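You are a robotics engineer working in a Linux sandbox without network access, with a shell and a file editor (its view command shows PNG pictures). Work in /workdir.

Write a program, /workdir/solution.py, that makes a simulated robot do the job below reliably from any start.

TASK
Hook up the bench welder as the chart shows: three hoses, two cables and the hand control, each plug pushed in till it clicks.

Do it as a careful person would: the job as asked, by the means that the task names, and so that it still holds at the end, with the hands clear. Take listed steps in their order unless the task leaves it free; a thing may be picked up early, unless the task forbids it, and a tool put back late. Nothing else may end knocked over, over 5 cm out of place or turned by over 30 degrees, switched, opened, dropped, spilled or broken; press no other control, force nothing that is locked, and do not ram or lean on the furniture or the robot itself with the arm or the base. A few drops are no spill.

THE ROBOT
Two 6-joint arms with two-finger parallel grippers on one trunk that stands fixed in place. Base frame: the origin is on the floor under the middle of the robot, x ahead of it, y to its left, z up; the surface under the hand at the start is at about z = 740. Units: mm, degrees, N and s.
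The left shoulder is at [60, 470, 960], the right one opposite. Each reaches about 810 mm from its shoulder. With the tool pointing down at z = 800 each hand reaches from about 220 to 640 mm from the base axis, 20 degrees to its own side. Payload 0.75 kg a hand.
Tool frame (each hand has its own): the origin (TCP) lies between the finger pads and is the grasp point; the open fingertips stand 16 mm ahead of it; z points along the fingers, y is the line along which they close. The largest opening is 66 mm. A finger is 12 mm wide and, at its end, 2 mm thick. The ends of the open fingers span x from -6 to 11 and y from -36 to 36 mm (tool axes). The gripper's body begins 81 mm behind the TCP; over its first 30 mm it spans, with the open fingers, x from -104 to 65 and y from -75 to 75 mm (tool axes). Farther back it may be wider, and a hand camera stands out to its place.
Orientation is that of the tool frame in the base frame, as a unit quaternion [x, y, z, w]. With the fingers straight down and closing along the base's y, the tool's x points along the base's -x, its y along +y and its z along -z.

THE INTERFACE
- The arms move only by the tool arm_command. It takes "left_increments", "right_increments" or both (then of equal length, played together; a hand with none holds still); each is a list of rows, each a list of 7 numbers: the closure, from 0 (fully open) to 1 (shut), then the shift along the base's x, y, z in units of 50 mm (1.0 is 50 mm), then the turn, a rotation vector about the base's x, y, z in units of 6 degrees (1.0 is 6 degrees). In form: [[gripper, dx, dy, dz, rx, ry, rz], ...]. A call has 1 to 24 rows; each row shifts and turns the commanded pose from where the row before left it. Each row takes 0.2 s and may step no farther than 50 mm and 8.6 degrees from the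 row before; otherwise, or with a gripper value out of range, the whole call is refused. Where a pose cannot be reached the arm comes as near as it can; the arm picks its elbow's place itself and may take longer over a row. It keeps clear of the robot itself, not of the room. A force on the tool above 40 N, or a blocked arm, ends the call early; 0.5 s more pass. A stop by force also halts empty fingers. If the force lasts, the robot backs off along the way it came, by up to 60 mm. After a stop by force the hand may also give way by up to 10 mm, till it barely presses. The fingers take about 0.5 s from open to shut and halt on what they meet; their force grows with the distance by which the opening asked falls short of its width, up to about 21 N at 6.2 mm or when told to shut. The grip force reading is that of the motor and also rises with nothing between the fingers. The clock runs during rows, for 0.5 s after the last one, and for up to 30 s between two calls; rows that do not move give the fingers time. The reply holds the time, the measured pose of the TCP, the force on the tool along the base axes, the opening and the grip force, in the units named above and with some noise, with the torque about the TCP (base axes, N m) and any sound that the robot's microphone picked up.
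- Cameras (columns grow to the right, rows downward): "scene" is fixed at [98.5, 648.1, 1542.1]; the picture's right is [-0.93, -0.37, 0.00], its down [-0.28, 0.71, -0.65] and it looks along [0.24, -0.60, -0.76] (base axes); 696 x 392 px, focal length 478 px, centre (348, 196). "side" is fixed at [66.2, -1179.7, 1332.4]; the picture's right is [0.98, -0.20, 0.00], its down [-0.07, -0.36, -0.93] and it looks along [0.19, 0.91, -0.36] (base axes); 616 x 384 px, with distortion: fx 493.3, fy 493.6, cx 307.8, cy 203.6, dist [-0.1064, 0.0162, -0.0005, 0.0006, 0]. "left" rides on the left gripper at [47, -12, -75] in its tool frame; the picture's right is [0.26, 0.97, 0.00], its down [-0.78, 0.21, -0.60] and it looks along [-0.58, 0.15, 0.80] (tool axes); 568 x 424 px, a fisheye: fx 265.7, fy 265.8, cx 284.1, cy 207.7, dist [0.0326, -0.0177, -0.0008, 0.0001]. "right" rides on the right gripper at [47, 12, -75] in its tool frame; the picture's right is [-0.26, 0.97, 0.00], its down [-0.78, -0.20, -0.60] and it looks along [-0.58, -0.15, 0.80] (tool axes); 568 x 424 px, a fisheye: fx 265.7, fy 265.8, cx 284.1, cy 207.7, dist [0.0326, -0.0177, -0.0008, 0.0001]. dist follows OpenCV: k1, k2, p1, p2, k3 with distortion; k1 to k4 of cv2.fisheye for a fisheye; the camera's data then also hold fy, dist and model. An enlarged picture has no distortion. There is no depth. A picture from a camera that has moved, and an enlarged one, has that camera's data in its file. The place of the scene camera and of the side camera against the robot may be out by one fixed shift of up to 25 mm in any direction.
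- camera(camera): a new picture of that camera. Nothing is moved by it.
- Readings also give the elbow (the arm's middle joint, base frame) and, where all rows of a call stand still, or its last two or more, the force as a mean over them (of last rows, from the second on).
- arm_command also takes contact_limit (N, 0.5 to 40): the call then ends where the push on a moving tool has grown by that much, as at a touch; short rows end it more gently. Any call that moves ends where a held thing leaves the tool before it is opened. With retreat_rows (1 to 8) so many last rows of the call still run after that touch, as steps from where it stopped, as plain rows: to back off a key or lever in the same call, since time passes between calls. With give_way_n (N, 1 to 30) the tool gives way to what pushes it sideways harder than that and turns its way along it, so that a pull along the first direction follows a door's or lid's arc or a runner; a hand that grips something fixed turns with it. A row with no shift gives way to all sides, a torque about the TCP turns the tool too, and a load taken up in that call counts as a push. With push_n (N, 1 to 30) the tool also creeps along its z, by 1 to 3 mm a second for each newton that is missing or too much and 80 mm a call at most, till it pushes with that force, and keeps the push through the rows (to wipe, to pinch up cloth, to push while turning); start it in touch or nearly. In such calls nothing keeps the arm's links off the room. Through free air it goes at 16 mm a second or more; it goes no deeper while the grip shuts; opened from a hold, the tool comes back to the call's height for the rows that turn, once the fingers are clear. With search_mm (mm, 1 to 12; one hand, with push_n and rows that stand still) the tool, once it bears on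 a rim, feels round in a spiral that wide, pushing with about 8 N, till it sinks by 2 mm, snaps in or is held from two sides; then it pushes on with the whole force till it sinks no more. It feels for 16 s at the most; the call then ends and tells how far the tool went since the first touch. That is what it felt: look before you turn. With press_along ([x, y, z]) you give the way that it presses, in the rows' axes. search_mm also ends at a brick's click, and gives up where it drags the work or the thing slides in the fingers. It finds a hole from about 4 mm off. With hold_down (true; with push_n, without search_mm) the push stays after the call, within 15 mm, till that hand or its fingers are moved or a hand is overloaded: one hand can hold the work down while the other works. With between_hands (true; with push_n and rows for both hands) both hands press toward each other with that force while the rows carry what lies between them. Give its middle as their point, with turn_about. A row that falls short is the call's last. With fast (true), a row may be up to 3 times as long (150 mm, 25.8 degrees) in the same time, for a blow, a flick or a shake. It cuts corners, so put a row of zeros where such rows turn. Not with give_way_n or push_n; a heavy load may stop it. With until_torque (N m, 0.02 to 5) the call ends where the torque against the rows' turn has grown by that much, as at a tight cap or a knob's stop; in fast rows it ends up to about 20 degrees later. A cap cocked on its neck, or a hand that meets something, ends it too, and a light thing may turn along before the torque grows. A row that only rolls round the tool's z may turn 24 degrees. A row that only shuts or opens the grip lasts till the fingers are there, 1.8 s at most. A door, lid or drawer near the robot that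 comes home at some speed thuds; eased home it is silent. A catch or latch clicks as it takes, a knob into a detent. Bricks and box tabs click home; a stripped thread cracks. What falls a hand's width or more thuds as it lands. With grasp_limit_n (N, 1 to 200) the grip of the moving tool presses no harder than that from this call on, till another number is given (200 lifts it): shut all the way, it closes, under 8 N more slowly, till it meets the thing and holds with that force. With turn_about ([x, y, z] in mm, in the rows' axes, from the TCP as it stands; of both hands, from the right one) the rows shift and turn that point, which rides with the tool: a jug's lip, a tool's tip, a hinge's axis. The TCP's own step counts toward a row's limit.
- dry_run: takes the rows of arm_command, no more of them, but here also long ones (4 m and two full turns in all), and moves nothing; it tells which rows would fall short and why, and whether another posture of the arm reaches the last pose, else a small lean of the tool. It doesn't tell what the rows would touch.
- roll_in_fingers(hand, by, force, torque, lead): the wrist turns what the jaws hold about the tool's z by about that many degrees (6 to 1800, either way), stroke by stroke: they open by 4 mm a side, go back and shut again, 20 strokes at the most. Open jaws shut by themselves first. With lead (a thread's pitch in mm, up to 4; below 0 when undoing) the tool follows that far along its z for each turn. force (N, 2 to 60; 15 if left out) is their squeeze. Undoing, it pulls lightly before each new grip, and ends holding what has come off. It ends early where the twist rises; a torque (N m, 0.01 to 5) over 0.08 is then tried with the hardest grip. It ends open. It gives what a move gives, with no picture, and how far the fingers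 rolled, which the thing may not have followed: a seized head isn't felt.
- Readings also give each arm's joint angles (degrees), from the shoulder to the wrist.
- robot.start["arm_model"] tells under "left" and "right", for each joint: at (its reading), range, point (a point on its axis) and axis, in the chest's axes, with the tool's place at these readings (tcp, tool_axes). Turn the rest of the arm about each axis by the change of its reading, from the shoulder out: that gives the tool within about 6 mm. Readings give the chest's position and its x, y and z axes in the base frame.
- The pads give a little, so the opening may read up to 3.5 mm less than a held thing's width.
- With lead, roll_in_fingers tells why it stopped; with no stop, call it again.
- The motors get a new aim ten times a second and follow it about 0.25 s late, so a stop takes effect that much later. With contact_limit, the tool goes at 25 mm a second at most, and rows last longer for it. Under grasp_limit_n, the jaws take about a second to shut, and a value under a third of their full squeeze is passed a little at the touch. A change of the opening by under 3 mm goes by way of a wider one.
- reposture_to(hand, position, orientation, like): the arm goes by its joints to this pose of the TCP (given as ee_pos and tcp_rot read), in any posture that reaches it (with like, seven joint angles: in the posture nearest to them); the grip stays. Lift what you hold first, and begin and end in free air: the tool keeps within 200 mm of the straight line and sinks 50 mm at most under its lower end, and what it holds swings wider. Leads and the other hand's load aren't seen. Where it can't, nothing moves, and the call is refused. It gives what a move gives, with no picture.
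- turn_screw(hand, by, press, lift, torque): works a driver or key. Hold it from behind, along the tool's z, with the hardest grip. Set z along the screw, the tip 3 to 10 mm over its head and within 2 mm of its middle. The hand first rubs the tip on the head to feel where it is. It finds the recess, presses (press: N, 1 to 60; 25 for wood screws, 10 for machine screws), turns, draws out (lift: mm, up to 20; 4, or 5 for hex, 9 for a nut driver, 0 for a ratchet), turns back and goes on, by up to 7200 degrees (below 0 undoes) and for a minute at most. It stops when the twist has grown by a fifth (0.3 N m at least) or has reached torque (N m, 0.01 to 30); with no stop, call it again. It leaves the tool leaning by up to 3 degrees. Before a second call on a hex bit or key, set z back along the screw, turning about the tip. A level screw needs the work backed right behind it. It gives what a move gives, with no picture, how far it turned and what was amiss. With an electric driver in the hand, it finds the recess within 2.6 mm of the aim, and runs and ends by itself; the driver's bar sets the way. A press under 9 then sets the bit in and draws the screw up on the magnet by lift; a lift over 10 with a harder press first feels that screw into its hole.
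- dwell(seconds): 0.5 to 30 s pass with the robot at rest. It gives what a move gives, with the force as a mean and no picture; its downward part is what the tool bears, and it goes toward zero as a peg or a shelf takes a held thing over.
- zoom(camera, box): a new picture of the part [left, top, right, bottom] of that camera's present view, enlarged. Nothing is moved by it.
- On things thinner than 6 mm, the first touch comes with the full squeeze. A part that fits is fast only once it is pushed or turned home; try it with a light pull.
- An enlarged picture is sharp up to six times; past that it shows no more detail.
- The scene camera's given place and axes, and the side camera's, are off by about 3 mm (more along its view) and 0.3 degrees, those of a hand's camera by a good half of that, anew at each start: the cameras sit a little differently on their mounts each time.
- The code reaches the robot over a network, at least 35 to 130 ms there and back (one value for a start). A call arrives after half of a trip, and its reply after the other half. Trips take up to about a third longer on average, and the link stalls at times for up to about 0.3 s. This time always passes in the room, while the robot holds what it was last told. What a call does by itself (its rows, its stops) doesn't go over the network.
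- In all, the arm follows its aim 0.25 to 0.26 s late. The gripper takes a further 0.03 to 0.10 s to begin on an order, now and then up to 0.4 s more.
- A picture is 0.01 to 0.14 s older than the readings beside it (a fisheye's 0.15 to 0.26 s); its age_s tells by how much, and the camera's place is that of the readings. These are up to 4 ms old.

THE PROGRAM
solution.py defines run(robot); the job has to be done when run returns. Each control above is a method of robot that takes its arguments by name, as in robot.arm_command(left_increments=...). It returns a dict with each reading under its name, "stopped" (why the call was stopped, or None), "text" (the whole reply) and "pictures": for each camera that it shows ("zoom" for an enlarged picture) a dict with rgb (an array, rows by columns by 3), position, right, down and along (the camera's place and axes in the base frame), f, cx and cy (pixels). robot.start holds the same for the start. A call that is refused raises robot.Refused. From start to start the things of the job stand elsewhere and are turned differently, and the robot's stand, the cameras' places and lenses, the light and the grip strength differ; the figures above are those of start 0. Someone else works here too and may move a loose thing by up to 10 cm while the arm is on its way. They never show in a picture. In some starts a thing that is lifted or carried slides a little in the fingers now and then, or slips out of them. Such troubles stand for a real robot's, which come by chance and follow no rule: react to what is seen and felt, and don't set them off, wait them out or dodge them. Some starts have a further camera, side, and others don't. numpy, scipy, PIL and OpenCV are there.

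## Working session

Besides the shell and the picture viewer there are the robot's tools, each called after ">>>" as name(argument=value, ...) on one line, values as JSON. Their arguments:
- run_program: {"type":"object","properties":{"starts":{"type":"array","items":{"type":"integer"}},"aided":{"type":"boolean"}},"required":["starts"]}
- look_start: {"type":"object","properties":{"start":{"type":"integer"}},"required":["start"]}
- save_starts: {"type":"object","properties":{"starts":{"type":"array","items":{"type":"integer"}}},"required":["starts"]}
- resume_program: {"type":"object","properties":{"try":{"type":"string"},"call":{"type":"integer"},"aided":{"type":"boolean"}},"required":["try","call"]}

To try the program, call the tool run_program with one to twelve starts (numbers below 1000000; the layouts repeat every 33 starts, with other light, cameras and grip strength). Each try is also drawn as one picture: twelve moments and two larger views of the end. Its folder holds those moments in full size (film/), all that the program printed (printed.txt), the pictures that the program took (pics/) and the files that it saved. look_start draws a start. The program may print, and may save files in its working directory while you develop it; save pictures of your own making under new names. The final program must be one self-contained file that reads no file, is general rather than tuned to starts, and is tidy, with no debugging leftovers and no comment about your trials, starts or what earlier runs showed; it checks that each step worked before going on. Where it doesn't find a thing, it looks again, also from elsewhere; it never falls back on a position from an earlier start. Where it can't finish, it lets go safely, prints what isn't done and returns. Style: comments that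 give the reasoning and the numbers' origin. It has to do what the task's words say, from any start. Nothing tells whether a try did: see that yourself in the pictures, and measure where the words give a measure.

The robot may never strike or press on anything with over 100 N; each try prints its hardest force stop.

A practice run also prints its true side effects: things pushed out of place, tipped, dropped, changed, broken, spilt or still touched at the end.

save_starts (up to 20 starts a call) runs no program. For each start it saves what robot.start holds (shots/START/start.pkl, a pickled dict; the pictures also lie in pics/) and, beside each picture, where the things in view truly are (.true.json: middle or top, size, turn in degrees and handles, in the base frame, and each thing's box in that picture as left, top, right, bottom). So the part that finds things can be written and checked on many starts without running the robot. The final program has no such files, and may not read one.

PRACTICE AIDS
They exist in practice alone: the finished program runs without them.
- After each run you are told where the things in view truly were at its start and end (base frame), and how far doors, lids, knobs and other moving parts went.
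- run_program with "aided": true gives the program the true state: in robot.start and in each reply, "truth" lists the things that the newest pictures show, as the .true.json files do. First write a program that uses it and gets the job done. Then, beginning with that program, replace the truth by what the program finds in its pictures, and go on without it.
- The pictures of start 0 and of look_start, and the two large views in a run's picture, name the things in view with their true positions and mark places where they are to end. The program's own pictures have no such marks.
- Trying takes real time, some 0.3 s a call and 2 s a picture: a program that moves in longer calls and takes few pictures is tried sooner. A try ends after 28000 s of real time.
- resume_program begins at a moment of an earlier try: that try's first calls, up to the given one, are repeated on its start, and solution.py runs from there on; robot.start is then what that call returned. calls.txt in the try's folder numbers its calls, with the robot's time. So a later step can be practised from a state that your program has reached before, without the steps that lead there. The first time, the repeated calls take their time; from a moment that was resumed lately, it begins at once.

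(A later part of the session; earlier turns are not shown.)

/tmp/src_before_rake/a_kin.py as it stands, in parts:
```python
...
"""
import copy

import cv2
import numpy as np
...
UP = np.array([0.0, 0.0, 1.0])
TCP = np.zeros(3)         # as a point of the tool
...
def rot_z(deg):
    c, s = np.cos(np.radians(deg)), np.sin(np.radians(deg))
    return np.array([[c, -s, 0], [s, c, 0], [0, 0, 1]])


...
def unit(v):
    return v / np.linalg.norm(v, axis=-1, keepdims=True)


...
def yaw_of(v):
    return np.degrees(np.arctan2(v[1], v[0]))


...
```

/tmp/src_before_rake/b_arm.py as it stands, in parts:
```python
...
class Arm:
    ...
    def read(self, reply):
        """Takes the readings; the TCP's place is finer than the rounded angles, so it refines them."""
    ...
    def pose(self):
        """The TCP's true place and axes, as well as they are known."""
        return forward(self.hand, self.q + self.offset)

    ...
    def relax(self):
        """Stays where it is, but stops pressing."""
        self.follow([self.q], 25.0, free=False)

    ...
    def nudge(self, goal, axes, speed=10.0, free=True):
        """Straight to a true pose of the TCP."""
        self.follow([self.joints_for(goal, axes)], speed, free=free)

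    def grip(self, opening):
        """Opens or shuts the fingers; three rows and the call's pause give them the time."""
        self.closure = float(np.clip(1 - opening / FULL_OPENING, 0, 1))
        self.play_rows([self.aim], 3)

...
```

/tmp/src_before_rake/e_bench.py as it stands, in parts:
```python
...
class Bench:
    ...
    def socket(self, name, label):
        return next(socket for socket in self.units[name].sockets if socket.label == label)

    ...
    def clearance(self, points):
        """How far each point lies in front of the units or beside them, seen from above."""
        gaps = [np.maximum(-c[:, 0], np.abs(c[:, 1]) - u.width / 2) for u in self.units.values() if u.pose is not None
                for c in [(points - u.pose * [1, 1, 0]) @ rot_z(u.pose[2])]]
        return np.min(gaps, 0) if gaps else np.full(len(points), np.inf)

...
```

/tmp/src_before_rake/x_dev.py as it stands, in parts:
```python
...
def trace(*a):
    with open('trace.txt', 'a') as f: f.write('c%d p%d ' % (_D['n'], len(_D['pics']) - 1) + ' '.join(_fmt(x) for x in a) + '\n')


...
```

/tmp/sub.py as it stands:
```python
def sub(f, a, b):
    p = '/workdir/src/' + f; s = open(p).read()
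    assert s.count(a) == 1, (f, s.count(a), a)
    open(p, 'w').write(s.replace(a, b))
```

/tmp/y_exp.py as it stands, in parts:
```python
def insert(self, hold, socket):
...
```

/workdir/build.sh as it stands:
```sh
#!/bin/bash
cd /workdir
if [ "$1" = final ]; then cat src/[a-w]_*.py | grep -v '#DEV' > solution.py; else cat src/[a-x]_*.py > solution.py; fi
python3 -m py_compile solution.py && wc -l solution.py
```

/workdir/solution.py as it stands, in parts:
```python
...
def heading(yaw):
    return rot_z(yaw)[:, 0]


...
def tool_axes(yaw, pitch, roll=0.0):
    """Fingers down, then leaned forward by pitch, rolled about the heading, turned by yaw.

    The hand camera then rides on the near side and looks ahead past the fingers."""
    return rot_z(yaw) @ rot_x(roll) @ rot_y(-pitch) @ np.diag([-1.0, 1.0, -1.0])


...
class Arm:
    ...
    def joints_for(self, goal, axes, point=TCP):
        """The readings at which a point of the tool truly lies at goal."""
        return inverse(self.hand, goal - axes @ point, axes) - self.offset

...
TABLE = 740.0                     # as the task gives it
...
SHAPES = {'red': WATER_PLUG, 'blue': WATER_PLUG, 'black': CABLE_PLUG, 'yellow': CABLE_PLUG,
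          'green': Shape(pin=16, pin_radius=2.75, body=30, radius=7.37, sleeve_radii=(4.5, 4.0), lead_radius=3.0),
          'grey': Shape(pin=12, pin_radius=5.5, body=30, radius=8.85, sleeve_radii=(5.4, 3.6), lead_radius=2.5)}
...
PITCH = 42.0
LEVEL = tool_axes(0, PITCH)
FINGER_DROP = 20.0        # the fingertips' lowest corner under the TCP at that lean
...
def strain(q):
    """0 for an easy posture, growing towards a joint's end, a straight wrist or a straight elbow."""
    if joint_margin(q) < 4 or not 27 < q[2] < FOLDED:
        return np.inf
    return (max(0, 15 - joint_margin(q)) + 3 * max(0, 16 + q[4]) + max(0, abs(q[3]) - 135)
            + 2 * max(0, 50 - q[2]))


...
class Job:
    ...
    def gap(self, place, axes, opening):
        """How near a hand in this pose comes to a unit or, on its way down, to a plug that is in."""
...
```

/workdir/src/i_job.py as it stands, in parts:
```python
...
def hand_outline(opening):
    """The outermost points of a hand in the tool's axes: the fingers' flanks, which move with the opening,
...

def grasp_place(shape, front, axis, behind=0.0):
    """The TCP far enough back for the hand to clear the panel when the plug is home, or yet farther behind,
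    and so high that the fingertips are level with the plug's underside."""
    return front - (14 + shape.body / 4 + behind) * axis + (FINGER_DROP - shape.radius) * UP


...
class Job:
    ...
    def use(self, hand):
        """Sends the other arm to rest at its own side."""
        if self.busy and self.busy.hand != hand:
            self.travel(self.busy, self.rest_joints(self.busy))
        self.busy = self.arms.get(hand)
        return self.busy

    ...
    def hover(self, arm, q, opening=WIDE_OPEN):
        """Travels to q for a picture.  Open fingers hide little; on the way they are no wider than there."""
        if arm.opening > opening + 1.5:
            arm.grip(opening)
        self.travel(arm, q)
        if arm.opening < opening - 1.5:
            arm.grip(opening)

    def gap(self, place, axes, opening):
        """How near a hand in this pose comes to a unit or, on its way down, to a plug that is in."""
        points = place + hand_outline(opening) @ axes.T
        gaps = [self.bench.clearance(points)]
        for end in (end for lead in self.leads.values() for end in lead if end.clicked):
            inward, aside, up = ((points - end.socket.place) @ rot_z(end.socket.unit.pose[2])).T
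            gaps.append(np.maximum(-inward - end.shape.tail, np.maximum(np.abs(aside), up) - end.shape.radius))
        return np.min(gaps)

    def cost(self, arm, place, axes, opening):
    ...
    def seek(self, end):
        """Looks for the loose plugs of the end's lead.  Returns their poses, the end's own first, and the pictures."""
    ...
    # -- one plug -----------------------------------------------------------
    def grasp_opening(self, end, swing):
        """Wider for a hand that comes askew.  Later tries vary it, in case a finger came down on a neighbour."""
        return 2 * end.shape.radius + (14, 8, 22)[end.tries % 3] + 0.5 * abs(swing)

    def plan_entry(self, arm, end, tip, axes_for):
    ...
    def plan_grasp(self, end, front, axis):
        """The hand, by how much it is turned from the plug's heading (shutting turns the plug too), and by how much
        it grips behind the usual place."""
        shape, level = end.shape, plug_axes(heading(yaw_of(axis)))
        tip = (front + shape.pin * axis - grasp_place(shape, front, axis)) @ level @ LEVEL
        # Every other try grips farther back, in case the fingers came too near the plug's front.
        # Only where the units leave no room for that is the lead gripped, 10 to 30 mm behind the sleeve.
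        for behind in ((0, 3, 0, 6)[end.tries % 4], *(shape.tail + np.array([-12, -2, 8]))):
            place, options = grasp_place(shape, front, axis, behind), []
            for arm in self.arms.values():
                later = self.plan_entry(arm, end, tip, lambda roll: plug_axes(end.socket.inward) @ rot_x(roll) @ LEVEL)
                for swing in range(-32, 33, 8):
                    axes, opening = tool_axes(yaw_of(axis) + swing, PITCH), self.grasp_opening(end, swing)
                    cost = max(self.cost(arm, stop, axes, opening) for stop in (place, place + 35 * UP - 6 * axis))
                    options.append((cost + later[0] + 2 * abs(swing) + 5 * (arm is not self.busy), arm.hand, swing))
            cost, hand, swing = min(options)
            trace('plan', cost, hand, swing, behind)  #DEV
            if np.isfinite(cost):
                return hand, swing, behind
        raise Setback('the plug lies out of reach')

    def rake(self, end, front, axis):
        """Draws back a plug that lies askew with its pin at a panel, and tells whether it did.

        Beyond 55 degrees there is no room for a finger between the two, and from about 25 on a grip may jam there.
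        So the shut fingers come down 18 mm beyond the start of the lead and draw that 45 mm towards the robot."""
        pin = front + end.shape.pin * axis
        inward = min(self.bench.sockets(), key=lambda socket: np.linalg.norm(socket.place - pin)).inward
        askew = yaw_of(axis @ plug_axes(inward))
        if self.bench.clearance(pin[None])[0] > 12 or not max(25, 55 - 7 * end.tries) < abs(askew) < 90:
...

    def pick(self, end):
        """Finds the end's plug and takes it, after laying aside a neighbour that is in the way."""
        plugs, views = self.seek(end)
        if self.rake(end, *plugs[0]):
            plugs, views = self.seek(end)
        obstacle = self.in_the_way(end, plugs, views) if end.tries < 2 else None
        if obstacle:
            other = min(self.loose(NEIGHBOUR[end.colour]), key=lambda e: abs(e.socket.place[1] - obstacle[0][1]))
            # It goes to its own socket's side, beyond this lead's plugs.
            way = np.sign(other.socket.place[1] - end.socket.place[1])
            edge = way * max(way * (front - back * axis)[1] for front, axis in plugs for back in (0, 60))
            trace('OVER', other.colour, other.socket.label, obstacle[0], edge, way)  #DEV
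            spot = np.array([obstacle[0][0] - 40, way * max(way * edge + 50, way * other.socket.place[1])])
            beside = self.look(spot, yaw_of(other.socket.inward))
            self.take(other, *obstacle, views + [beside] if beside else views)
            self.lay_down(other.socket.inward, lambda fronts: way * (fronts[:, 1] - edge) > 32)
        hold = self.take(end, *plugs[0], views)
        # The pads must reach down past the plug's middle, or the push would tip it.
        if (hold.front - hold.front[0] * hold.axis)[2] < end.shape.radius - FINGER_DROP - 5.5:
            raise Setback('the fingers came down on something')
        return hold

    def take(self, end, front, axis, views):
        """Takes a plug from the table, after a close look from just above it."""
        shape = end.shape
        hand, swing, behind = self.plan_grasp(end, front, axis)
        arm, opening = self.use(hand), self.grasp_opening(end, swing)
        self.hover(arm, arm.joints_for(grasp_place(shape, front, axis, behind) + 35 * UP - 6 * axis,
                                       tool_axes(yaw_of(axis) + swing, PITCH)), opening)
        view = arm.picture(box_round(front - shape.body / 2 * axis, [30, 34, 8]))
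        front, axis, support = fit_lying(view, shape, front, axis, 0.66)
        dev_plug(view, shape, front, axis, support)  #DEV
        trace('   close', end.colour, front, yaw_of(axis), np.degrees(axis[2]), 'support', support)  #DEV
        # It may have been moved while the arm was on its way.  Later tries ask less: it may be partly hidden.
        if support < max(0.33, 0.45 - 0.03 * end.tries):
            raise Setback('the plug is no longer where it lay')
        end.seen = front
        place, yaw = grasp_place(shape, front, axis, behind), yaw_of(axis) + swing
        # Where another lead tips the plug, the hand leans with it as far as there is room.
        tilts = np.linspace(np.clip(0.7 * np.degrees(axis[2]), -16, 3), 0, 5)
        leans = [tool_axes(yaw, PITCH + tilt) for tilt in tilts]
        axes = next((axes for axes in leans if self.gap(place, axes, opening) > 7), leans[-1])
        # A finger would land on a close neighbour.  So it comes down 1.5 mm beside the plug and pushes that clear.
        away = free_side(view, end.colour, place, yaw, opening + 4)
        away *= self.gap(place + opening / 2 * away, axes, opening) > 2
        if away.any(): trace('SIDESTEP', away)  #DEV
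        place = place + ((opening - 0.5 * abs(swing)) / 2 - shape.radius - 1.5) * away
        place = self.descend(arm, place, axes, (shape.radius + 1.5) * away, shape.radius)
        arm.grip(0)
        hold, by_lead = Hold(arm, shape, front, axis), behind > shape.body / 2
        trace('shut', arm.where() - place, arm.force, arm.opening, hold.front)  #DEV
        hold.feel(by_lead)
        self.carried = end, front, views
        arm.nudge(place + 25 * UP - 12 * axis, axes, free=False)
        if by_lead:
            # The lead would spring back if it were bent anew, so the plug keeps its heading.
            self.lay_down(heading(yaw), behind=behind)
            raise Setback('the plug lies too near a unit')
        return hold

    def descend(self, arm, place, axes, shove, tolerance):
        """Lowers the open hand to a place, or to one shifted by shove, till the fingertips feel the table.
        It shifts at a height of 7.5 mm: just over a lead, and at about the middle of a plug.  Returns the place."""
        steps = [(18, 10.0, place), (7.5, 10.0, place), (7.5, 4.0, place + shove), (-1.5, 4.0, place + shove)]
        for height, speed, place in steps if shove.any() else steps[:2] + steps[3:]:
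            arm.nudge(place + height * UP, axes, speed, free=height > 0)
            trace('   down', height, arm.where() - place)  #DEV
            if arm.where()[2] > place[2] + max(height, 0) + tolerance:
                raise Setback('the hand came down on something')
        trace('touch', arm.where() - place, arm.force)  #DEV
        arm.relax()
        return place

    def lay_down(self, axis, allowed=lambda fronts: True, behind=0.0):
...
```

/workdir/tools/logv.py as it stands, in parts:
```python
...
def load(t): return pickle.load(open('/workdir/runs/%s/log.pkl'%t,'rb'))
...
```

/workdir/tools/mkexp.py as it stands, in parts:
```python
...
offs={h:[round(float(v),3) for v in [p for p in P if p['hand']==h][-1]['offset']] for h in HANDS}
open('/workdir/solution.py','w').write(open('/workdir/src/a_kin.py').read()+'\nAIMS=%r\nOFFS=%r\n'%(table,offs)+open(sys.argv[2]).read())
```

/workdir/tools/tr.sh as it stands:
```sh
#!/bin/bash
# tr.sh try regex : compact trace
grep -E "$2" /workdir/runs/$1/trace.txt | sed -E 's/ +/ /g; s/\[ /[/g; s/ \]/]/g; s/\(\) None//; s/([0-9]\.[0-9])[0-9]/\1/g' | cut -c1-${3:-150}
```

View /workdir/v/a.png

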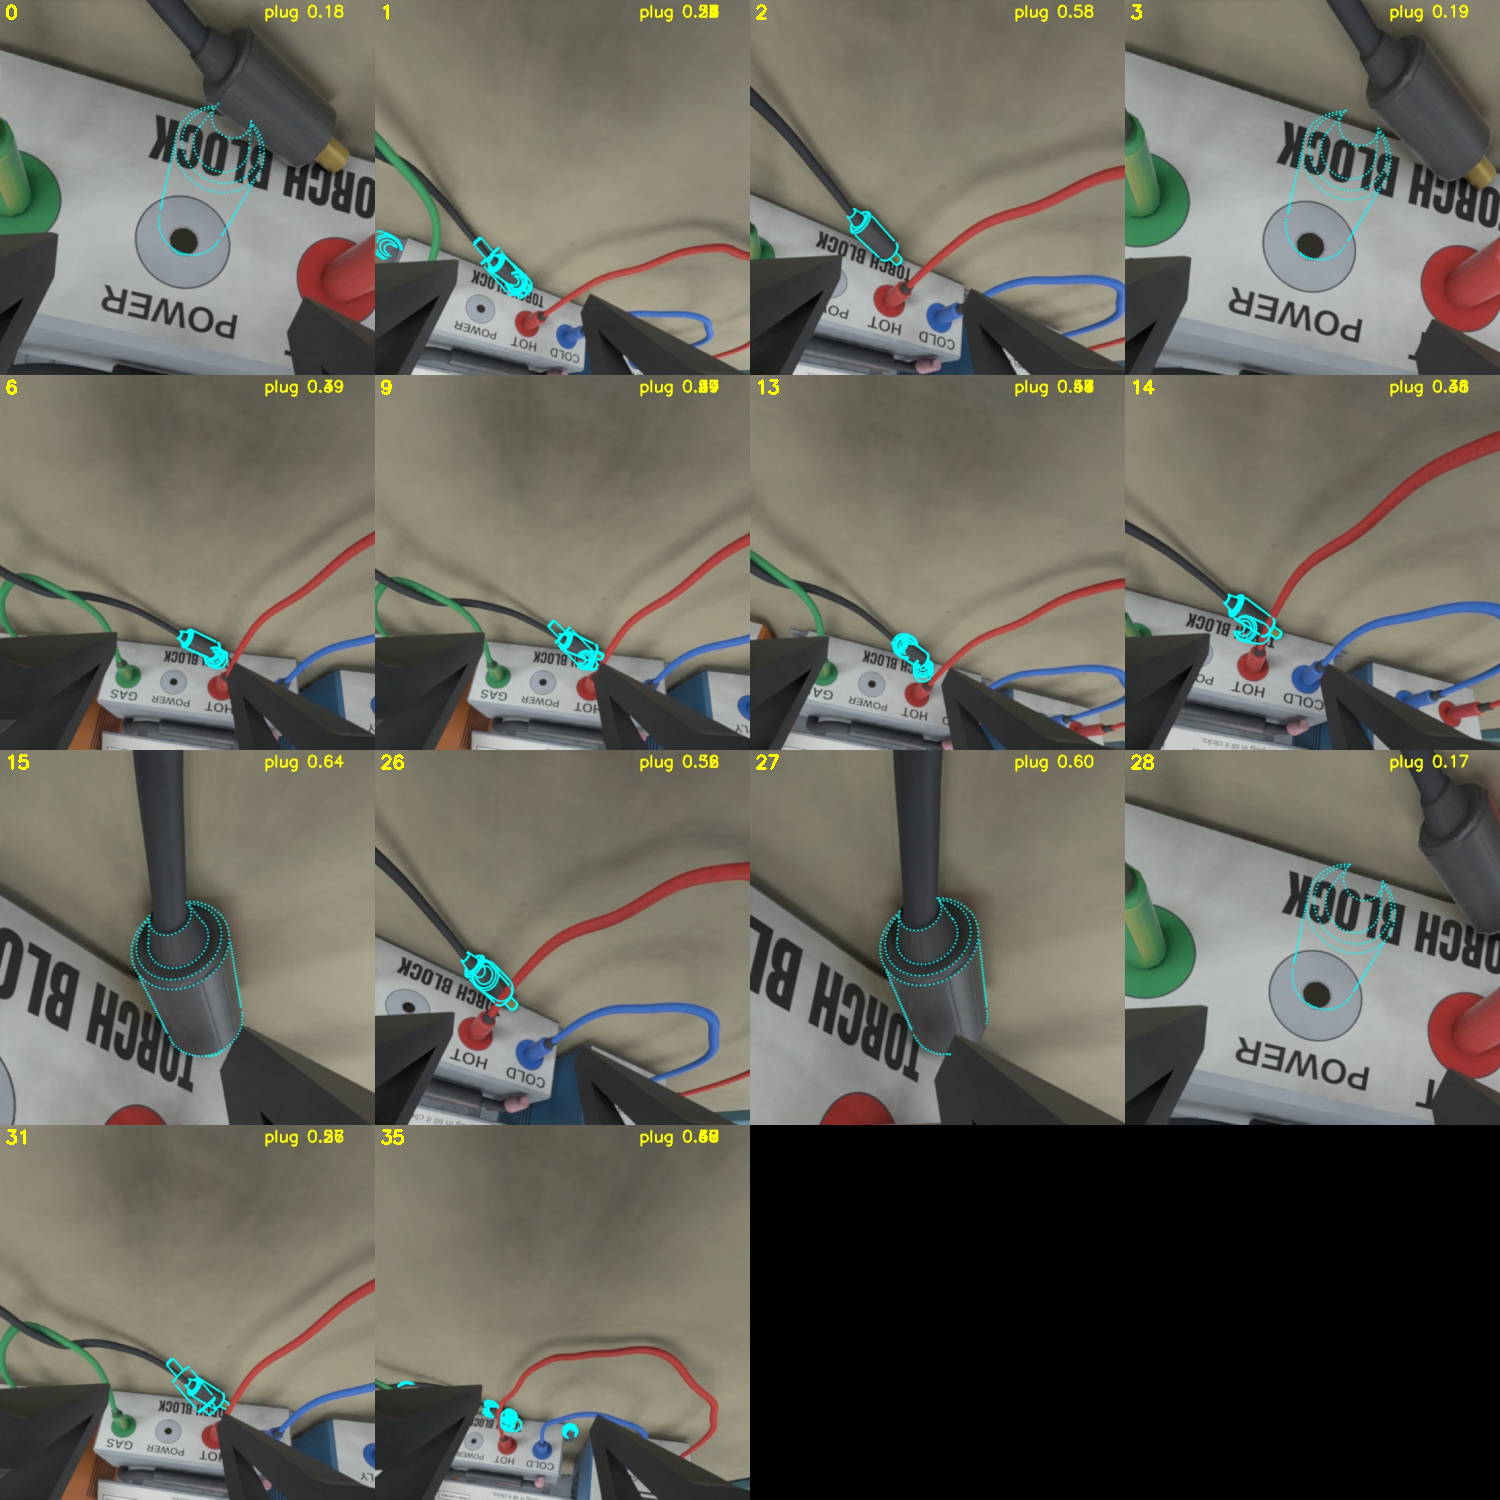

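View /workdir/runs/046_start476/film.png

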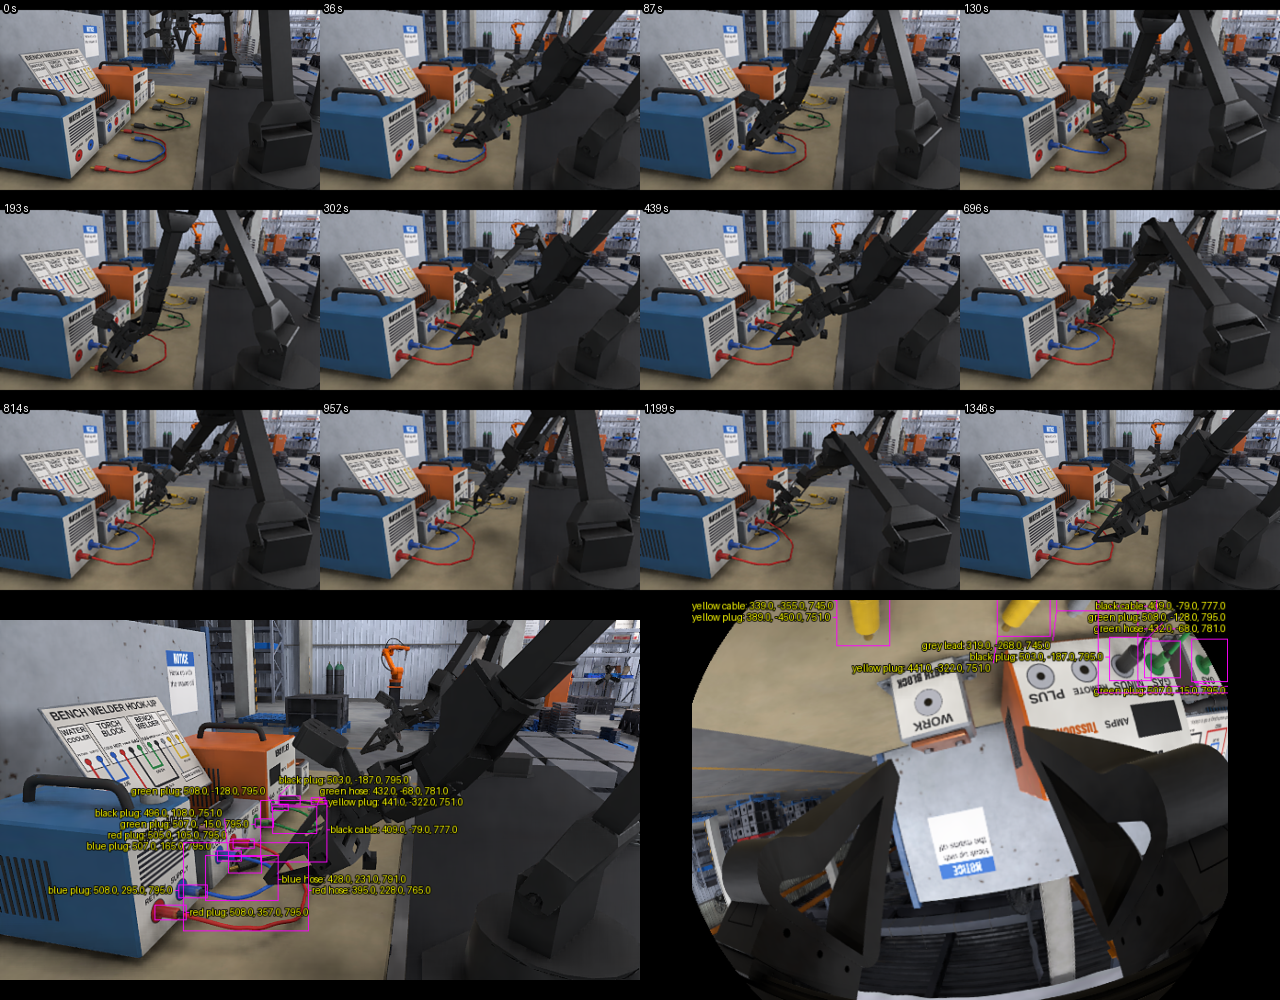

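```bash
cd /workdir; rm src/x_resume.py; ./build.sh; cat > tools/t19.py <<'E'
import sys,pickle,numpy as np
sys.path.insert(0,'.')
import solution as S
from solution import *
class R: start=pickle.load(open('shots/0/start.pkl','rb'))
J=Job(R)
for u,p in zip(J.bench.units.values(),np.array([[516.15,321.78,-0.68],[513.73,70.76,-0.45],[511.07,-218.86,-0.47],[507.94,-443.42,-0.25]])): u.pose=p
for c in ('blue','red','green'):
    for e in J.leads[c]: e.clicked=True
sh=SHAPES['black']
for x,y,a in [(497.5,62,46.6),(496.1,56.4,50.3),(500,50,51),(499.8,71.5,61),(501.4,54.7,61),(498,35,41),(498,27,43)]:
    front,axis=np.array([x,y,TABLE+sh.radius]),heading(a); print('---',x,y,a)
    for roll in (0,-8,-16,-24):
        s=''
        for behind in (0,6):
            for swing in (0,-8,-16,-24,-32):
                op=2*sh.radius+8+0.5*abs(swing); ax=tool_axes(a+swing,PITCH,roll); up=(ax@LEVEL.T)[:,2]
                h=FINGER_DROP-(sh.radius-(op/2+2)*abs(np.sin(np.radians(roll))))/np.cos(np.radians(roll))
                p=front-(14+sh.body/4+behind)*axis+h*up
                st=min(strain(arm.joints_for(p,ax)) for arm in J.arms.values())
                s+=' %3.0f/%3.0f'%(J.gap(p,ax,op),min(st,999))
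            s+='  |'
        print('%4d'%roll,s)
E
ls shots | head -3; python3 tools/t19.py
```

```text
1700 solution.py
0
1
10
--- 497.5 62 46.6
   0   -4/ 42   1/ 14   5/  6   4/  5   3/  4  |  -2/ 43   2/ 10   2/  3   0/  4   3/  4  |
  -8   -0/ 10   4/  3   7/  5   9/  3  10/  0  |   1/  6   5/  2   7/  4   8/  3   9/  0  |
 -16    4/  3   8/  5  10/  2  11/  0   6/  0  |   5/  2   8/  4  10/  3  13/  0  11/  0  |
 -24    9/  4  12/  3  12/  0  10/  0   6/  0  |   9/  3  13/  3  14/  0  15/  0  11/  0  |
--- 496.1 56.4 50.3
   0   -4/999  -5/ 22  -1/  6  -1/  3  -1/  5  |  -6/999  -4/ 22  -1/  2  -2/  2  -1/  4  |
  -8   -6/ 18  -3/  3   2/  3   6/  5   7/  2  |  -4/ 18  -2/  0   2/  2   4/  4   2/  2  |
 -16   -1/  1   2/  3   6/  5   8/  1  10/  0  |  -0/  0   2/  1   6/  4   7/  2   8/  0  |
 -24    4/  2   7/  5  11/  1  12/  0  11/  0  |   5/  1   6/  3  10/  2  11/  0  14/  0  |
--- 500 50 51
   0   -8/999  -6/ 27  -7/  6  -4/  2  -6/  4  |  -6/999  -5/ 28  -6/  2  -6/  1  -7/  3  |
  -8   -7/ 23  -6/  2  -5/  2  -1/  4   2/  4  |  -7/ 24  -6/  0  -4/  1  -1/  3  -1/  4  |
 -16   -5/  0  -3/  2  -1/  4   3/  3   4/  0  |  -5/  0  -3/  1  -1/  3   2/  4   2/  0  |
 -24   -0/  1   1/  4   5/  3   6/  0   8/  0  |  -0/  0   1/  2   4/  4   5/  0   7/  0  |
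--- 499.8 71.5 61
   0  -23/ 21 -13/999  -3/ 33  -2/ 16  -0/ 10  | -20/ 18 -11/999  -6/ 32  -4/ 13  -0/  7  |
  -8  -12/999  -3/ 32   0/ 13  -0/  8   0/  6  |  -9/999  -1/ 32  -2/ 10  -1/  5   2/  6  |
 -16    1/999   3/  6   1/  5   1/  5   1/  1  |   4/ 36   3/  2   2/  4   3/  6   4/  2  |
 -24    7/  2   5/  4   4/  5   3/  1   3/  0  |   8/  2   7/  3   6/  5   6/  2   6/  0  |
--- 501.4 54.7 61
   0  -25/ 13 -15/ 47  -5/ 39  -7/ 11  -7/  4  | -22/ 10 -12/ 47  -4/ 41  -7/  8  -7/  2  |
  -8  -14/ 55  -7/ 39  -6/  8  -5/  3  -5/  5  | -11/ 56  -6/ 40  -7/  4  -5/  1  -6/  3  |
 -16   -7/ 42  -6/  1  -4/  2  -5/  4  -0/  4  |  -7/ 39  -6/  0  -5/  1  -5/  3  -1/  5  |
 -24   -1/  6   1/  2   1/  4   1/  4   1/  0  |  -4/  7  -4/  1  -3/  3   0/  5   2/  1  |
--- 498 35 41
   0   -6/ 21  -7/  0  -5/  0  -7/  2  -7/  5  |  -7/ 20  -6/  0  -5/  0  -7/  1  -7/  4  |
  -8   -5/  0  -4/  0  -4/  2  -4/  5  -3/  1  |  -4/  0  -6/  0  -5/  1  -4/  4  -4/  1  |
 -16   -2/  0  -2/  2   1/  4   0/  1   1/  0  |  -1/  0  -2/  1   0/  4  -1/  1  -1/  0  |
 -24    1/  2   2/  4   3/  0   4/  0   5/  0  |   1/  1   1/  4   3/  1   2/  0   2/  0  |
--- 498 27 43
   0   -7/ 33  -5/  1  -7/  0  -7/  0  -7/  3  |  -6/ 33  -7/  3  -6/  0  -7/  0  -7/  2  |
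  -8   -6/  0  -6/  0  -6/  0  -7/  3  -7/  4  |  -7/  1  -7/  0  -5/  0  -6/  2  -7/  4  |
 -16   -5/  0  -6/  0  -5/  3  -6/  3  -5/  0  |  -6/  0  -6/  0  -5/  2  -7/  3  -7/  0  |
 -24   -5/  0  -3/  3  -3/  3  -3/  0  -2/  0  |  -4/  0  -4/  2  -4/  3  -4/  0  -5/  0  |
```

```bash
cd /tmp; cat > /tmp/p2.py <<'E'
from sub import sub
s=open('/workdir/src/i_job.py').read()
a=s.index('    def rake(self'); b=s.index('    def pick(self')
open('/workdir/src/i_job.py','w').write(s[:a]+s[b:])
sub('i_job.py', '''        if self.rake(end, *plugs[0]):
            plugs, views = self.seek(end)
''','')
sub('i_job.py', '''def grasp_place(shape, front, axis, behind=0.0):
    """The TCP far enough back for the hand to clear the panel when the plug is home, or yet farther behind,
    and so high that the fingertips are level with the plug's underside."""
    return front - (14 + shape.body / 4 + behind) * axis + (FINGER_DROP - shape.radius) * UP
''', '''def upward(axes):
    """The steepest way up that runs along the pads."""
    return unit(UP - axes[2, 1] * axes[:, 1])


def grip_depth(shape, axes):
    """How far past a lying plug's middle the fingertips reach before they meet the table: less if the hand is rolled."""
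    return (shape.radius - (shape.radius + 2) * abs(axes[2, 1])) / upward(axes)[2]


def grasp_place(shape, front, axis, behind=0.0, axes=LEVEL):
    """The TCP far enough back for the hand to clear the panel when the plug is home, or yet farther behind,
    and so high that the fingertips are level with the plug's underside."""
    return front - (14 + shape.body / 4 + behind) * axis + (FINGER_DROP - grip_depth(shape, axes)) * upward(axes)
''')
sub('i_job.py', '''    def grasp_opening(self, end, swing):
        """Wider for a hand that comes askew.  Later tries vary it, in case a finger came down on a neighbour."""
        return 2 * end.shape.radius + (14, 8, 22)[end.tries % 3] + 0.5 * abs(swing)
''', '''    def grasp_opening(self, end, swing, roll):
        """Wider for a hand that comes askew, and narrow for a rolled one, whose lower finger meets the table early.
        Later tries vary it, in case a finger came down on a neighbour."""
        return 2 * end.shape.radius + (8 if roll else (14, 8, 22)[end.tries % 3]) + 0.5 * abs(swing)
''')
sub('i_job.py', '''        """The hand, by how much it is turned from the plug's heading (shutting turns the plug too), and by how much
        it grips behind the usual place."""
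''', '''        """The hand; its swing from the plug's heading (shutting turns the plug too); its roll about that heading,
        which leans it away from a panel or a plug that is in; and by how much it grips behind the usual place."""
''')
sub('i_job.py', '''            place, options = grasp_place(shape, front, axis, behind), []
''', '''            options, rolls = [], (0, -16, 16, -24, 24) if behind < shape.body / 2 else (0,)
''')
sub('i_job.py', '''                for swing in range(-32, 33, 8):
                    axes, opening = tool_axes(yaw_of(axis) + swing, PITCH), self.grasp_opening(end, swing)
                    cost = max(self.cost(arm, stop, axes, opening) for stop in (place, place + 35 * UP - 6 * axis))
                    options.append((cost + later[0] + 2 * abs(swing) + 5 * (arm is not self.busy), arm.hand, swing))
            cost, hand, swing = min(options)
            trace('plan', cost, hand, swing, behind)  #DEV
            if np.isfinite(cost):
                return hand, swing, behind
''', '''                for swing, roll in itertools.product(range(-32, 33, 8), rolls):
                    axes, opening = tool_axes(yaw_of(axis) + swing, PITCH, roll), self.grasp_opening(end, swing, roll)
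                    place = grasp_place(shape, front, axis, behind, axes)
                    cost = max(self.cost(arm, place + k * (35 * upward(axes) - 6 * axis), axes, opening) for k in (0, 1))
                    cost += later[0] + 2 * abs(swing) + 2 * abs(roll) + 5 * (arm is not self.busy)
                    options.append((cost, arm.hand, swing, roll))
            cost, hand, swing, roll = min(options)
            trace('plan', cost, hand, swing, behind, 'ROLL' * bool(roll), roll)  #DEV
            if np.isfinite(cost):
                return hand, swing, roll, behind
''')
sub('i_job.py', '''        if (hold.front - hold.front[0] * hold.axis)[2] < end.shape.radius - FINGER_DROP - 5.5:
''', '''        depth = FINGER_DROP + (hold.front - hold.front[0] * hold.axis)[2]
        trace('   depth', depth)  #DEV
        if depth < max(1.5, grip_depth(end.shape, hold.arm.pose()[1]) - 5.5):
''')
sub('i_job.py', '''        hand, swing, behind = self.plan_grasp(end, front, axis)
        arm, opening = self.use(hand), self.grasp_opening(end, swing)
        self.hover(arm, arm.joints_for(grasp_place(shape, front, axis, behind) + 35 * UP - 6 * axis,
                                       tool_axes(yaw_of(axis) + swing, PITCH)), opening)
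''', '''        hand, swing, roll, behind = self.plan_grasp(end, front, axis)
        arm, opening = self.use(hand), self.grasp_opening(end, swing, roll)
        axes = tool_axes(yaw_of(axis) + swing, PITCH, roll)
        above = grasp_place(shape, front, axis, behind, axes) + 35 * upward(axes) - 6 * axis
        self.hover(arm, arm.joints_for(above, axes), opening)
''')
sub('i_job.py', '''        place, yaw = grasp_place(shape, front, axis, behind), yaw_of(axis) + swing
''', '''        place, yaw = grasp_place(shape, front, axis, behind, axes), yaw_of(axis) + swing
''')
sub('i_job.py', '''        leans = [tool_axes(yaw, PITCH + tilt) for tilt in tilts]
''', '''        leans = [tool_axes(yaw, PITCH + tilt, roll) for tilt in tilts]
''')
sub('i_job.py', '''        arm.grip(0)
        hold, by_lead''', '''        if not roll:                          # a rolled hand goes on pressing, to sink as its lower finger rises
            arm.relax()
        arm.grip(0)
        hold, by_lead''')
sub('i_job.py', '''        arm.nudge(place + 25 * UP - 12 * axis, axes, free=False)
''', '''        arm.nudge(place + 25 * upward(axes) - 12 * axis, axes, free=False)
''')
sub('i_job.py', '''            arm.nudge(place + height * UP, axes, speed, free=height > 0)
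''', '''            arm.nudge(place + height * upward(axes), axes, speed, free=height > 0)
''')
sub('i_job.py', '''        arm.relax()
        return place
''', '''        return place
''')
sub('a_kin.py', 'import copy\n', 'import copy\nimport itertools\n')
E
python3 /tmp/p2.py; cd /workdir; python3 tools/mkresume.py 045_start476 262 yellow,grey; echo "
_r0=Job.run
def _r1(self):
    self.survey()
    for k in range(4):
        for end in self.loose('black'):
            self.attempt(self.connect,end); end.tries+=1
Job.run=_r1" >> src/x_resume.py; ./build.sh
```

```text
[('blue', 290.79), ('blue', 160.76), ('red', 352.78), ('red', 100.76), ('green', -19.24), ('green', -131.86), ('black', -189.86)] {('blue', 290.79): 0, ('blue', 160.76): 0, ('red', 352.78): 0, ('red', 100.76): 0, ('green', -19.24): 0, ('green', -131.86): 0, ('black', 40.76): 1, ('black', -189.86): 0}
1713 solution.py
```

>>> resume_program(try="045_start476", call=262)

```text
start 476: the program ran to its end; ended at 660 s after 67 calls; force stops 0; side effects: none; picture: runs/047_start476/film.png
truly, at the start (base frame, mm): blue hose middle [345.0, 208.0, 746.0]; blue plug middle [431.0, 267.0, 748.0], turned -93.0 degrees; blue plug middle [419.0, 141.0, 748.0], turned -91.0 degrees; red hose middle [358.0, 208.0, 744.0]; red plug middle [471.0, 339.0, 748.0], turned -85.0 degrees; red plug middle [484.0, 89.0, 748.0], turned -89.0 degrees; green hose middle [285.0, -37.0, 747.0]; green plug middle [376.0, -7.0, 748.0], turned -108.0 degrees; green plug middle [342.0, -113.0, 747.0], turned -107.0 degrees; black cable middle [330.0, -72.0, 747.0]; black plug middle [455.0, 34.0, 751.0], turned -95.0 degrees; black plug middle [438.0, -197.0, 751.0], turned -95.0 degrees; yellow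 cable middle [339.0, -355.0, 745.0]; yellow plug middle [441.0, -322.0, 751.0], turned -112.0 degrees; yellow plug middle [389.0, -450.0, 751.0], turned -112.0 degrees; grey lead middle [319.0, -266.0, 745.0]
truly, at the end (base frame, mm): blue hose middle [428.0, 231.0, 791.0]; blue plug middle [508.0, 295.0, 795.0], turned -90.0 degrees; blue plug middle [507.0, 165.0, 795.0], turned -90.0 degrees; red hose middle [392.0, 233.0, 771.0]; red plug middle [508.0, 357.0, 795.0], turned -90.0 degrees; red plug middle [507.0, 105.0, 795.0], turned -91.0 degrees; green hose middle [431.0, -68.0, 783.0]; green plug middle [507.0, -15.0, 795.0], turned -90.0 degrees; green plug middle [508.0, -127.0, 795.0], turned -92.0 degrees; black cable middle [404.0, -86.0, 779.0]; black plug middle [493.0, 94.0, 751.0], turned -46.0 degrees; black plug middle [503.0, -187.0, 795.0], turned -89.0 degrees; yellow cable middle [339.0, -355.0, 745.0]; yellow plug middle [441.0, -322.0, 751.0], turned -112.0 degrees; yellow plug middle [389.0, -450.0, 751.0], turned -112.0 degrees; grey lead middle [319.0, -268.0, 745.0]
```

```bash
cd /workdir; tools/tr.sh 047_start476 '.' 200 | grep -v ' plug black' | head -90
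```

```text
c6 p-1 bench ([516.1 321.7 -0.6] [513.7 70.7 -0.4] [511.0 -218.8 -0.4] [507.9 -443.4 -0.2]) (([0.8 0.5 -0.0 -2.2 0.0 4.8] [-2.9 -1.2 1.8 0.0 0.1 0.0]) ([0.2 0.3 -0.2 -2.5 3.2 -1.8] [1.4 1.3 -0.9 -0.0 
c6 p-1 ===== black POWER try 1 [513.4 40.7 795.]
c9 p0 inspect black POWER [-8.3 0.4 -3.0] 0.2 hole [-0.2 1.1 -0.8] empty True OPEN
c11 p1 plan inf left -32 3 ROLL -24
c11 p1 plan inf left -32 39.0 0
c11 p1 plan inf left -32 49.0 0
c11 p1 plan inf left -32 59.0 0
c11 p1 SETBACK the plug lies out of reach
c11 p1 ===== black POWER try 2 [513.4 40.7 795.]
c13 p2 inspect black POWER [-10. 0.4 -2.2] 0.1 hole [-0.0 1.0 -0.8] empty True OPEN
c15 p3 plan 105.5 right 0 0 ROLL -24
c19 p4 close black [499.7 74.3 747.7] 63.3 -0.9 support 0.7
c19 p4 SIDESTEP [-0.8 0.4 0.]
c20 p4 down 18 [-8.9 5.5 17.9]
c21 p4 down 7.5 [-3.9 2.3 8.0]
c22 p4 down 7.5 [-0.5 0.8 6.6]
c23 p4 down -1.5 [1.1 -0.5 0.8]
c23 p4 touch [1.1 -0.5 0.8] [-6.5 -9.5 8.5]
c24 p4 shut [1.2 0.3 1.3] [-5.3 -8.4 6.5] 20.9 [23.8 -0. -21.2]
c25 p4 depth -0.8
c25 p4 SETBACK the fingers came down on something
c27 p4 lay down [499.7 74.3 747.7] [454.5 44.7 750.8] [79.1 79.2 83.5]
c32 p4 ===== black POWER try 3 [513.4 40.7 795.]
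c35 p5 inspect black POWER [-9.8 -0.2 -2.0] 0.1 hole [-2.4 -0.9 -1.4] empty True OPEN
c38 p6 plan 110.3 left 16 6 ROLL -24
c41 p7 close black [500.2 93.8 749.9] 45.1 -0.0 support 0.6
c42 p7 down 18 [-7.2 2.4 15.6]
c43 p7 down 7.5 [-5.2 2.4 6.0]
c44 p7 down -1.5 [-0.7 -2.0 -0.3]
c44 p7 touch [-0.7 -2.0 -0.3] [-4.9 2.7 5.3]
c45 p7 shut [-0.2 -2.1 -0.4] [-4.7 5.7 4.8] 20.9 [31.3 -0. -16.6]
c46 p7 depth 7.0
c48 p8 fits [32.3 -1.2 -24.3] [54.3 0.4 -18.1] 0.3 [31.9 -1. -29.0] [51.8 0.1 -24.3] 0.5
c48 p8 SETBACK the plug lies badly in the fingers
c50 p8 lay down [500.2 93.8 749.9] [454.9 64.2 750.8] [65.8 66.9 69.0]
c55 p8 ===== black POWER try 4 [513.4 40.7 795.]
c58 p9 inspect black POWER [-8.9 0.4 -2.6] 0.1 hole [-0.1 1.3 -0.9] empty True OPEN
c60 p10 plan 89.6 left -32 0 0
c63 p11 close black [499.9 102.4 749.2] 42.9 -0.3 support 0.6
c64 p11 down 18 [-4.8 -14.9 29.8]
c64 p11 SETBACK the hand came down on something
```

```bash
cd /tmp; cat > /tmp/p3.py <<'E'
from sub import sub
sub('i_job.py', '''        points = place + hand_outline(opening) @ axes.T
        gaps = [self.bench.clearance(points)]
        for end in (end for lead in self.leads.values() for end in lead if end.clicked):
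            inward, aside, up = ((points - end.socket.place) @ rot_z(end.socket.unit.pose[2])).T
            gaps.append(np.maximum(-inward - end.shape.tail, np.maximum(np.abs(aside), up) - end.shape.radius))
        return np.min(gaps)
''', '''        points = place + hand_outline(opening) @ axes.T
        return min(self.bench.clearance(points).min(), self.gap_to_plugs(points))
''')
sub('i_job.py', '''    def gap(self, place, axes, opening):
''', '''    def gap_to_plugs(self, points):
        """How near any of the points is to a plug that is in, or to the space under it."""
        gap = np.inf
        for end in (end for lead in self.leads.values() for end in lead if end.clicked):
            inward, aside, up = ((points - end.socket.place) @ rot_z(end.socket.unit.pose[2])).T
            gap = min(gap, np.maximum(-inward - end.shape.tail, np.maximum(np.abs(aside), up) - end.shape.radius).min())
        return gap

    def gap(self, place, axes, opening):
''')
sub('i_job.py', '''            options, rolls = [], (0, -16, 16, -24, 24) if behind < shape.body / 2 else (0,)
''', '''            options, turns = [], [(swing, 0) for swing in range(-32, 33, 8)]
            if behind < shape.body / 2:       # rolled, it can't reach the lead, and a wide swing would tip the plug
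                turns += itertools.product(range(-16, 17, 8), (-24, -16, 16, 24))
''')
sub('i_job.py', '''in itertools.product(range(-32, 33, 8), rolls):''', '''in turns:''')
sub('i_job.py', '''        shape = end.shape
        hand, swing, roll, behind''', '''        shape, inward = end.shape, end.socket.inward
        # From afar its place is good to some 10 mm, but its pin can't be inside a unit.
        front = front - np.clip(3 - self.bench.clearance((front + shape.pin * axis)[None])[0], 0, 10) * inward
        hand, swing, roll, behind''')
sub('i_job.py', '''        away *= self.gap(place + opening / 2 * away, axes, opening) > 2
''', '''        away *= not roll and self.gap(place + opening / 2 * away, axes, opening) > 2
''')
sub('i_job.py', '''        arm.nudge(place + 25 * upward(axes) - 12 * axis, axes, free=False)
''', '''        # It is lifted clear of the table, but first drawn out from under a plug that is in.
        if self.gap_to_plugs(front + np.outer([-shape.body / 2, 0, shape.pin], axis)) < shape.radius + 5:
            place = place - 45 * inward
            trace('DRAWN OUT')  #DEV
            arm.nudge(place + 8 * upward(axes), axes, 6.0, free=False)
        arm.nudge(place + 25 * upward(axes) - 12 * axis, axes, free=False)
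''')
E
python3 /tmp/p3.py; cd /workdir; ./build.sh
```

```text
1726 solution.py
```

>>> resume_program(try="045_start476", call=262)

```text
start 476: the program ran to its end; ended at 569 s after 40 calls; force stops 0; side effects: none; picture: runs/048_start476/film.png
truly, at the start (base frame, mm): blue hose middle [345.0, 208.0, 746.0]; blue plug middle [431.0, 267.0, 748.0], turned -93.0 degrees; blue plug middle [419.0, 141.0, 748.0], turned -91.0 degrees; red hose middle [358.0, 208.0, 744.0]; red plug middle [471.0, 339.0, 748.0], turned -85.0 degrees; red plug middle [484.0, 89.0, 748.0], turned -89.0 degrees; green hose middle [285.0, -37.0, 747.0]; green plug middle [376.0, -7.0, 748.0], turned -108.0 degrees; green plug middle [342.0, -113.0, 747.0], turned -107.0 degrees; black cable middle [330.0, -72.0, 747.0]; black plug middle [455.0, 34.0, 751.0], turned -95.0 degrees; black plug middle [438.0, -197.0, 751.0], turned -95.0 degrees; yellow cable middle [339.0, -355.0, 745.0]; yellow plug middle [441.0, -322.0, 751.0], turned -112.0 degrees; yellow plug middle [389.0, -450.0, 751.0], turned -112.0 degrees; grey lead middle [319.0, -266.0, 745.0]
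truly, at the end (base frame, mm): blue hose middle [428.0, 231.0, 791.0]; blue plug middle [508.0, 295.0, 795.0], turned -90.0 degrees; blue plug middle [507.0, 165.0, 795.0], turned -90.0 degrees; red hose middle [392.0, 232.0, 774.0]; red plug middle [508.0, 357.0, 795.0], turned -90.0 degrees; red plug middle [507.0, 105.0, 795.0], turned -90.0 degrees; green hose middle [431.0, -65.0, 789.0]; green plug middle [507.0, -15.0, 795.0], turned -91.0 degrees; green plug middle [508.0, -127.0, 795.0], turned -92.0 degrees; black cable middle [398.0, -98.0, 790.0]; black plug middle [503.0, 44.0, 795.0], turned -89.0 degrees; black plug middle [503.0, -187.0, 795.0], turned -89.0 degrees; yellow cable middle [339.0, -355.0, 745.0]; yellow plug middle [441.0, -322.0, 751.0], turned -112.0 degrees; yellow plug middle [389.0, -450.0, 751.0], turned -112.0 degrees; grey lead middle [319.0, -268.0, 745.0]
```

```bash
cd /workdir; tools/tr.sh 048_start476 '.' 200 | grep -v ' plug black' | head -90
```

```text
c6 p-1 bench ([516.1 321.7 -0.6] [513.7 70.7 -0.4] [511.0 -218.8 -0.4] [507.9 -443.4 -0.2]) (([0.8 0.5 -0.0 -2.2 0.0 4.8] [-2.9 -1.2 1.8 0.0 0.1 0.0]) ([0.2 0.3 -0.2 -2.5 3.2 -1.8] [1.4 1.3 -0.9 -0.0 
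c6 p-1 ===== black POWER try 1 [513.4 40.7 795.]
c9 p0 inspect black POWER [-7.9 0.4 -3.1] 0.2 hole [-0.2 1.1 -0.7] empty True OPEN
c11 p1 plan 80.7 right 0 3 ROLL -24
c15 p2 close black [500.1 74.6 747.7] 63.1 -0.9 support 0.6
c16 p2 down 18 [-7.7 4.9 17.5]
c17 p2 down 7.5 [-6.6 3.4 6.2]
c18 p2 down -1.5 [-2.4 3.4 0.8]
c18 p2 touch [-2.4 3.4 0.8] [-7.2 -8.3 7.5]
c19 p2 shut [-2.4 3.6 0.7] [-6.6 -8.4 6.7] 20.4 [25.3 -0. -16.6]
c19 p2 DRAWN OUT
c21 p2 depth 3.8
c23 p3 fits [29.9 -0.1 -16.1] [57.2 -1.3 -1.9] 0.7 [32.6 -0.5 -16.7] [57.3 -0.1 0.2] 0.4
c23 p3 ring [-2.3 -0.8 -1.5] 0.5 tip [-12.6 5.2 -14.1]
c26 p4 fits [30.1 -0.1 -16.2] [57.2 -1.3 -1.9] 0.8 [34.3 -0.7 -17.0] [57.3 -0.2 0.3] 0.5
c26 p4 ring [-2.3 -1.1 -1.0] 0.4 tip [-8.1 0.8 1.9]
c29 p4 enter 0 0 [-4.4 -0.2 -0.9] [3.7 -0.5 -1.1] [-9.4 -12.0 2.6]
c30 p4 enter 0 3 [-4.4 -0.2 -0.9] [8.2 -1.6 2.0] [-5.4 -5.0 -3.0]
c31 p4 push 4 [2.6 -3.8] [-9.3 0.1 -2.1] [-10.5 -15.5 6.3]
c32 p4 push 9 [2.6 0.1] [-4.5 -0.8 -1.7] [-12.3 -13.3 0.2]
c33 p4 push 14 [2.9 2.9] [-1.5 -1.6 -1.4] [-22.2 -18.1 -0.3]
c34 p4 EVENT snap None
c34 p4 push 18 [5.3 4.9] [2.2 -1.9 0.4] [-21.5 -13.5 -8.]
c40 p5 inspect black POWER [0.1 -0.1 -0.7] 0.7 hole [-2.1 -0.8 -1.4] empty False DONE
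```

```bash
cd /workdir; rm src/x_resume.py; ./build.sh; awk 'length>120 && !/#DEV/ {print FILENAME": "FNR": "length}' src/[a-w]_*.py
```

```text
1697 solution.py
src/i_job.py: 51: 121
src/i_job.py: 297: 121
```

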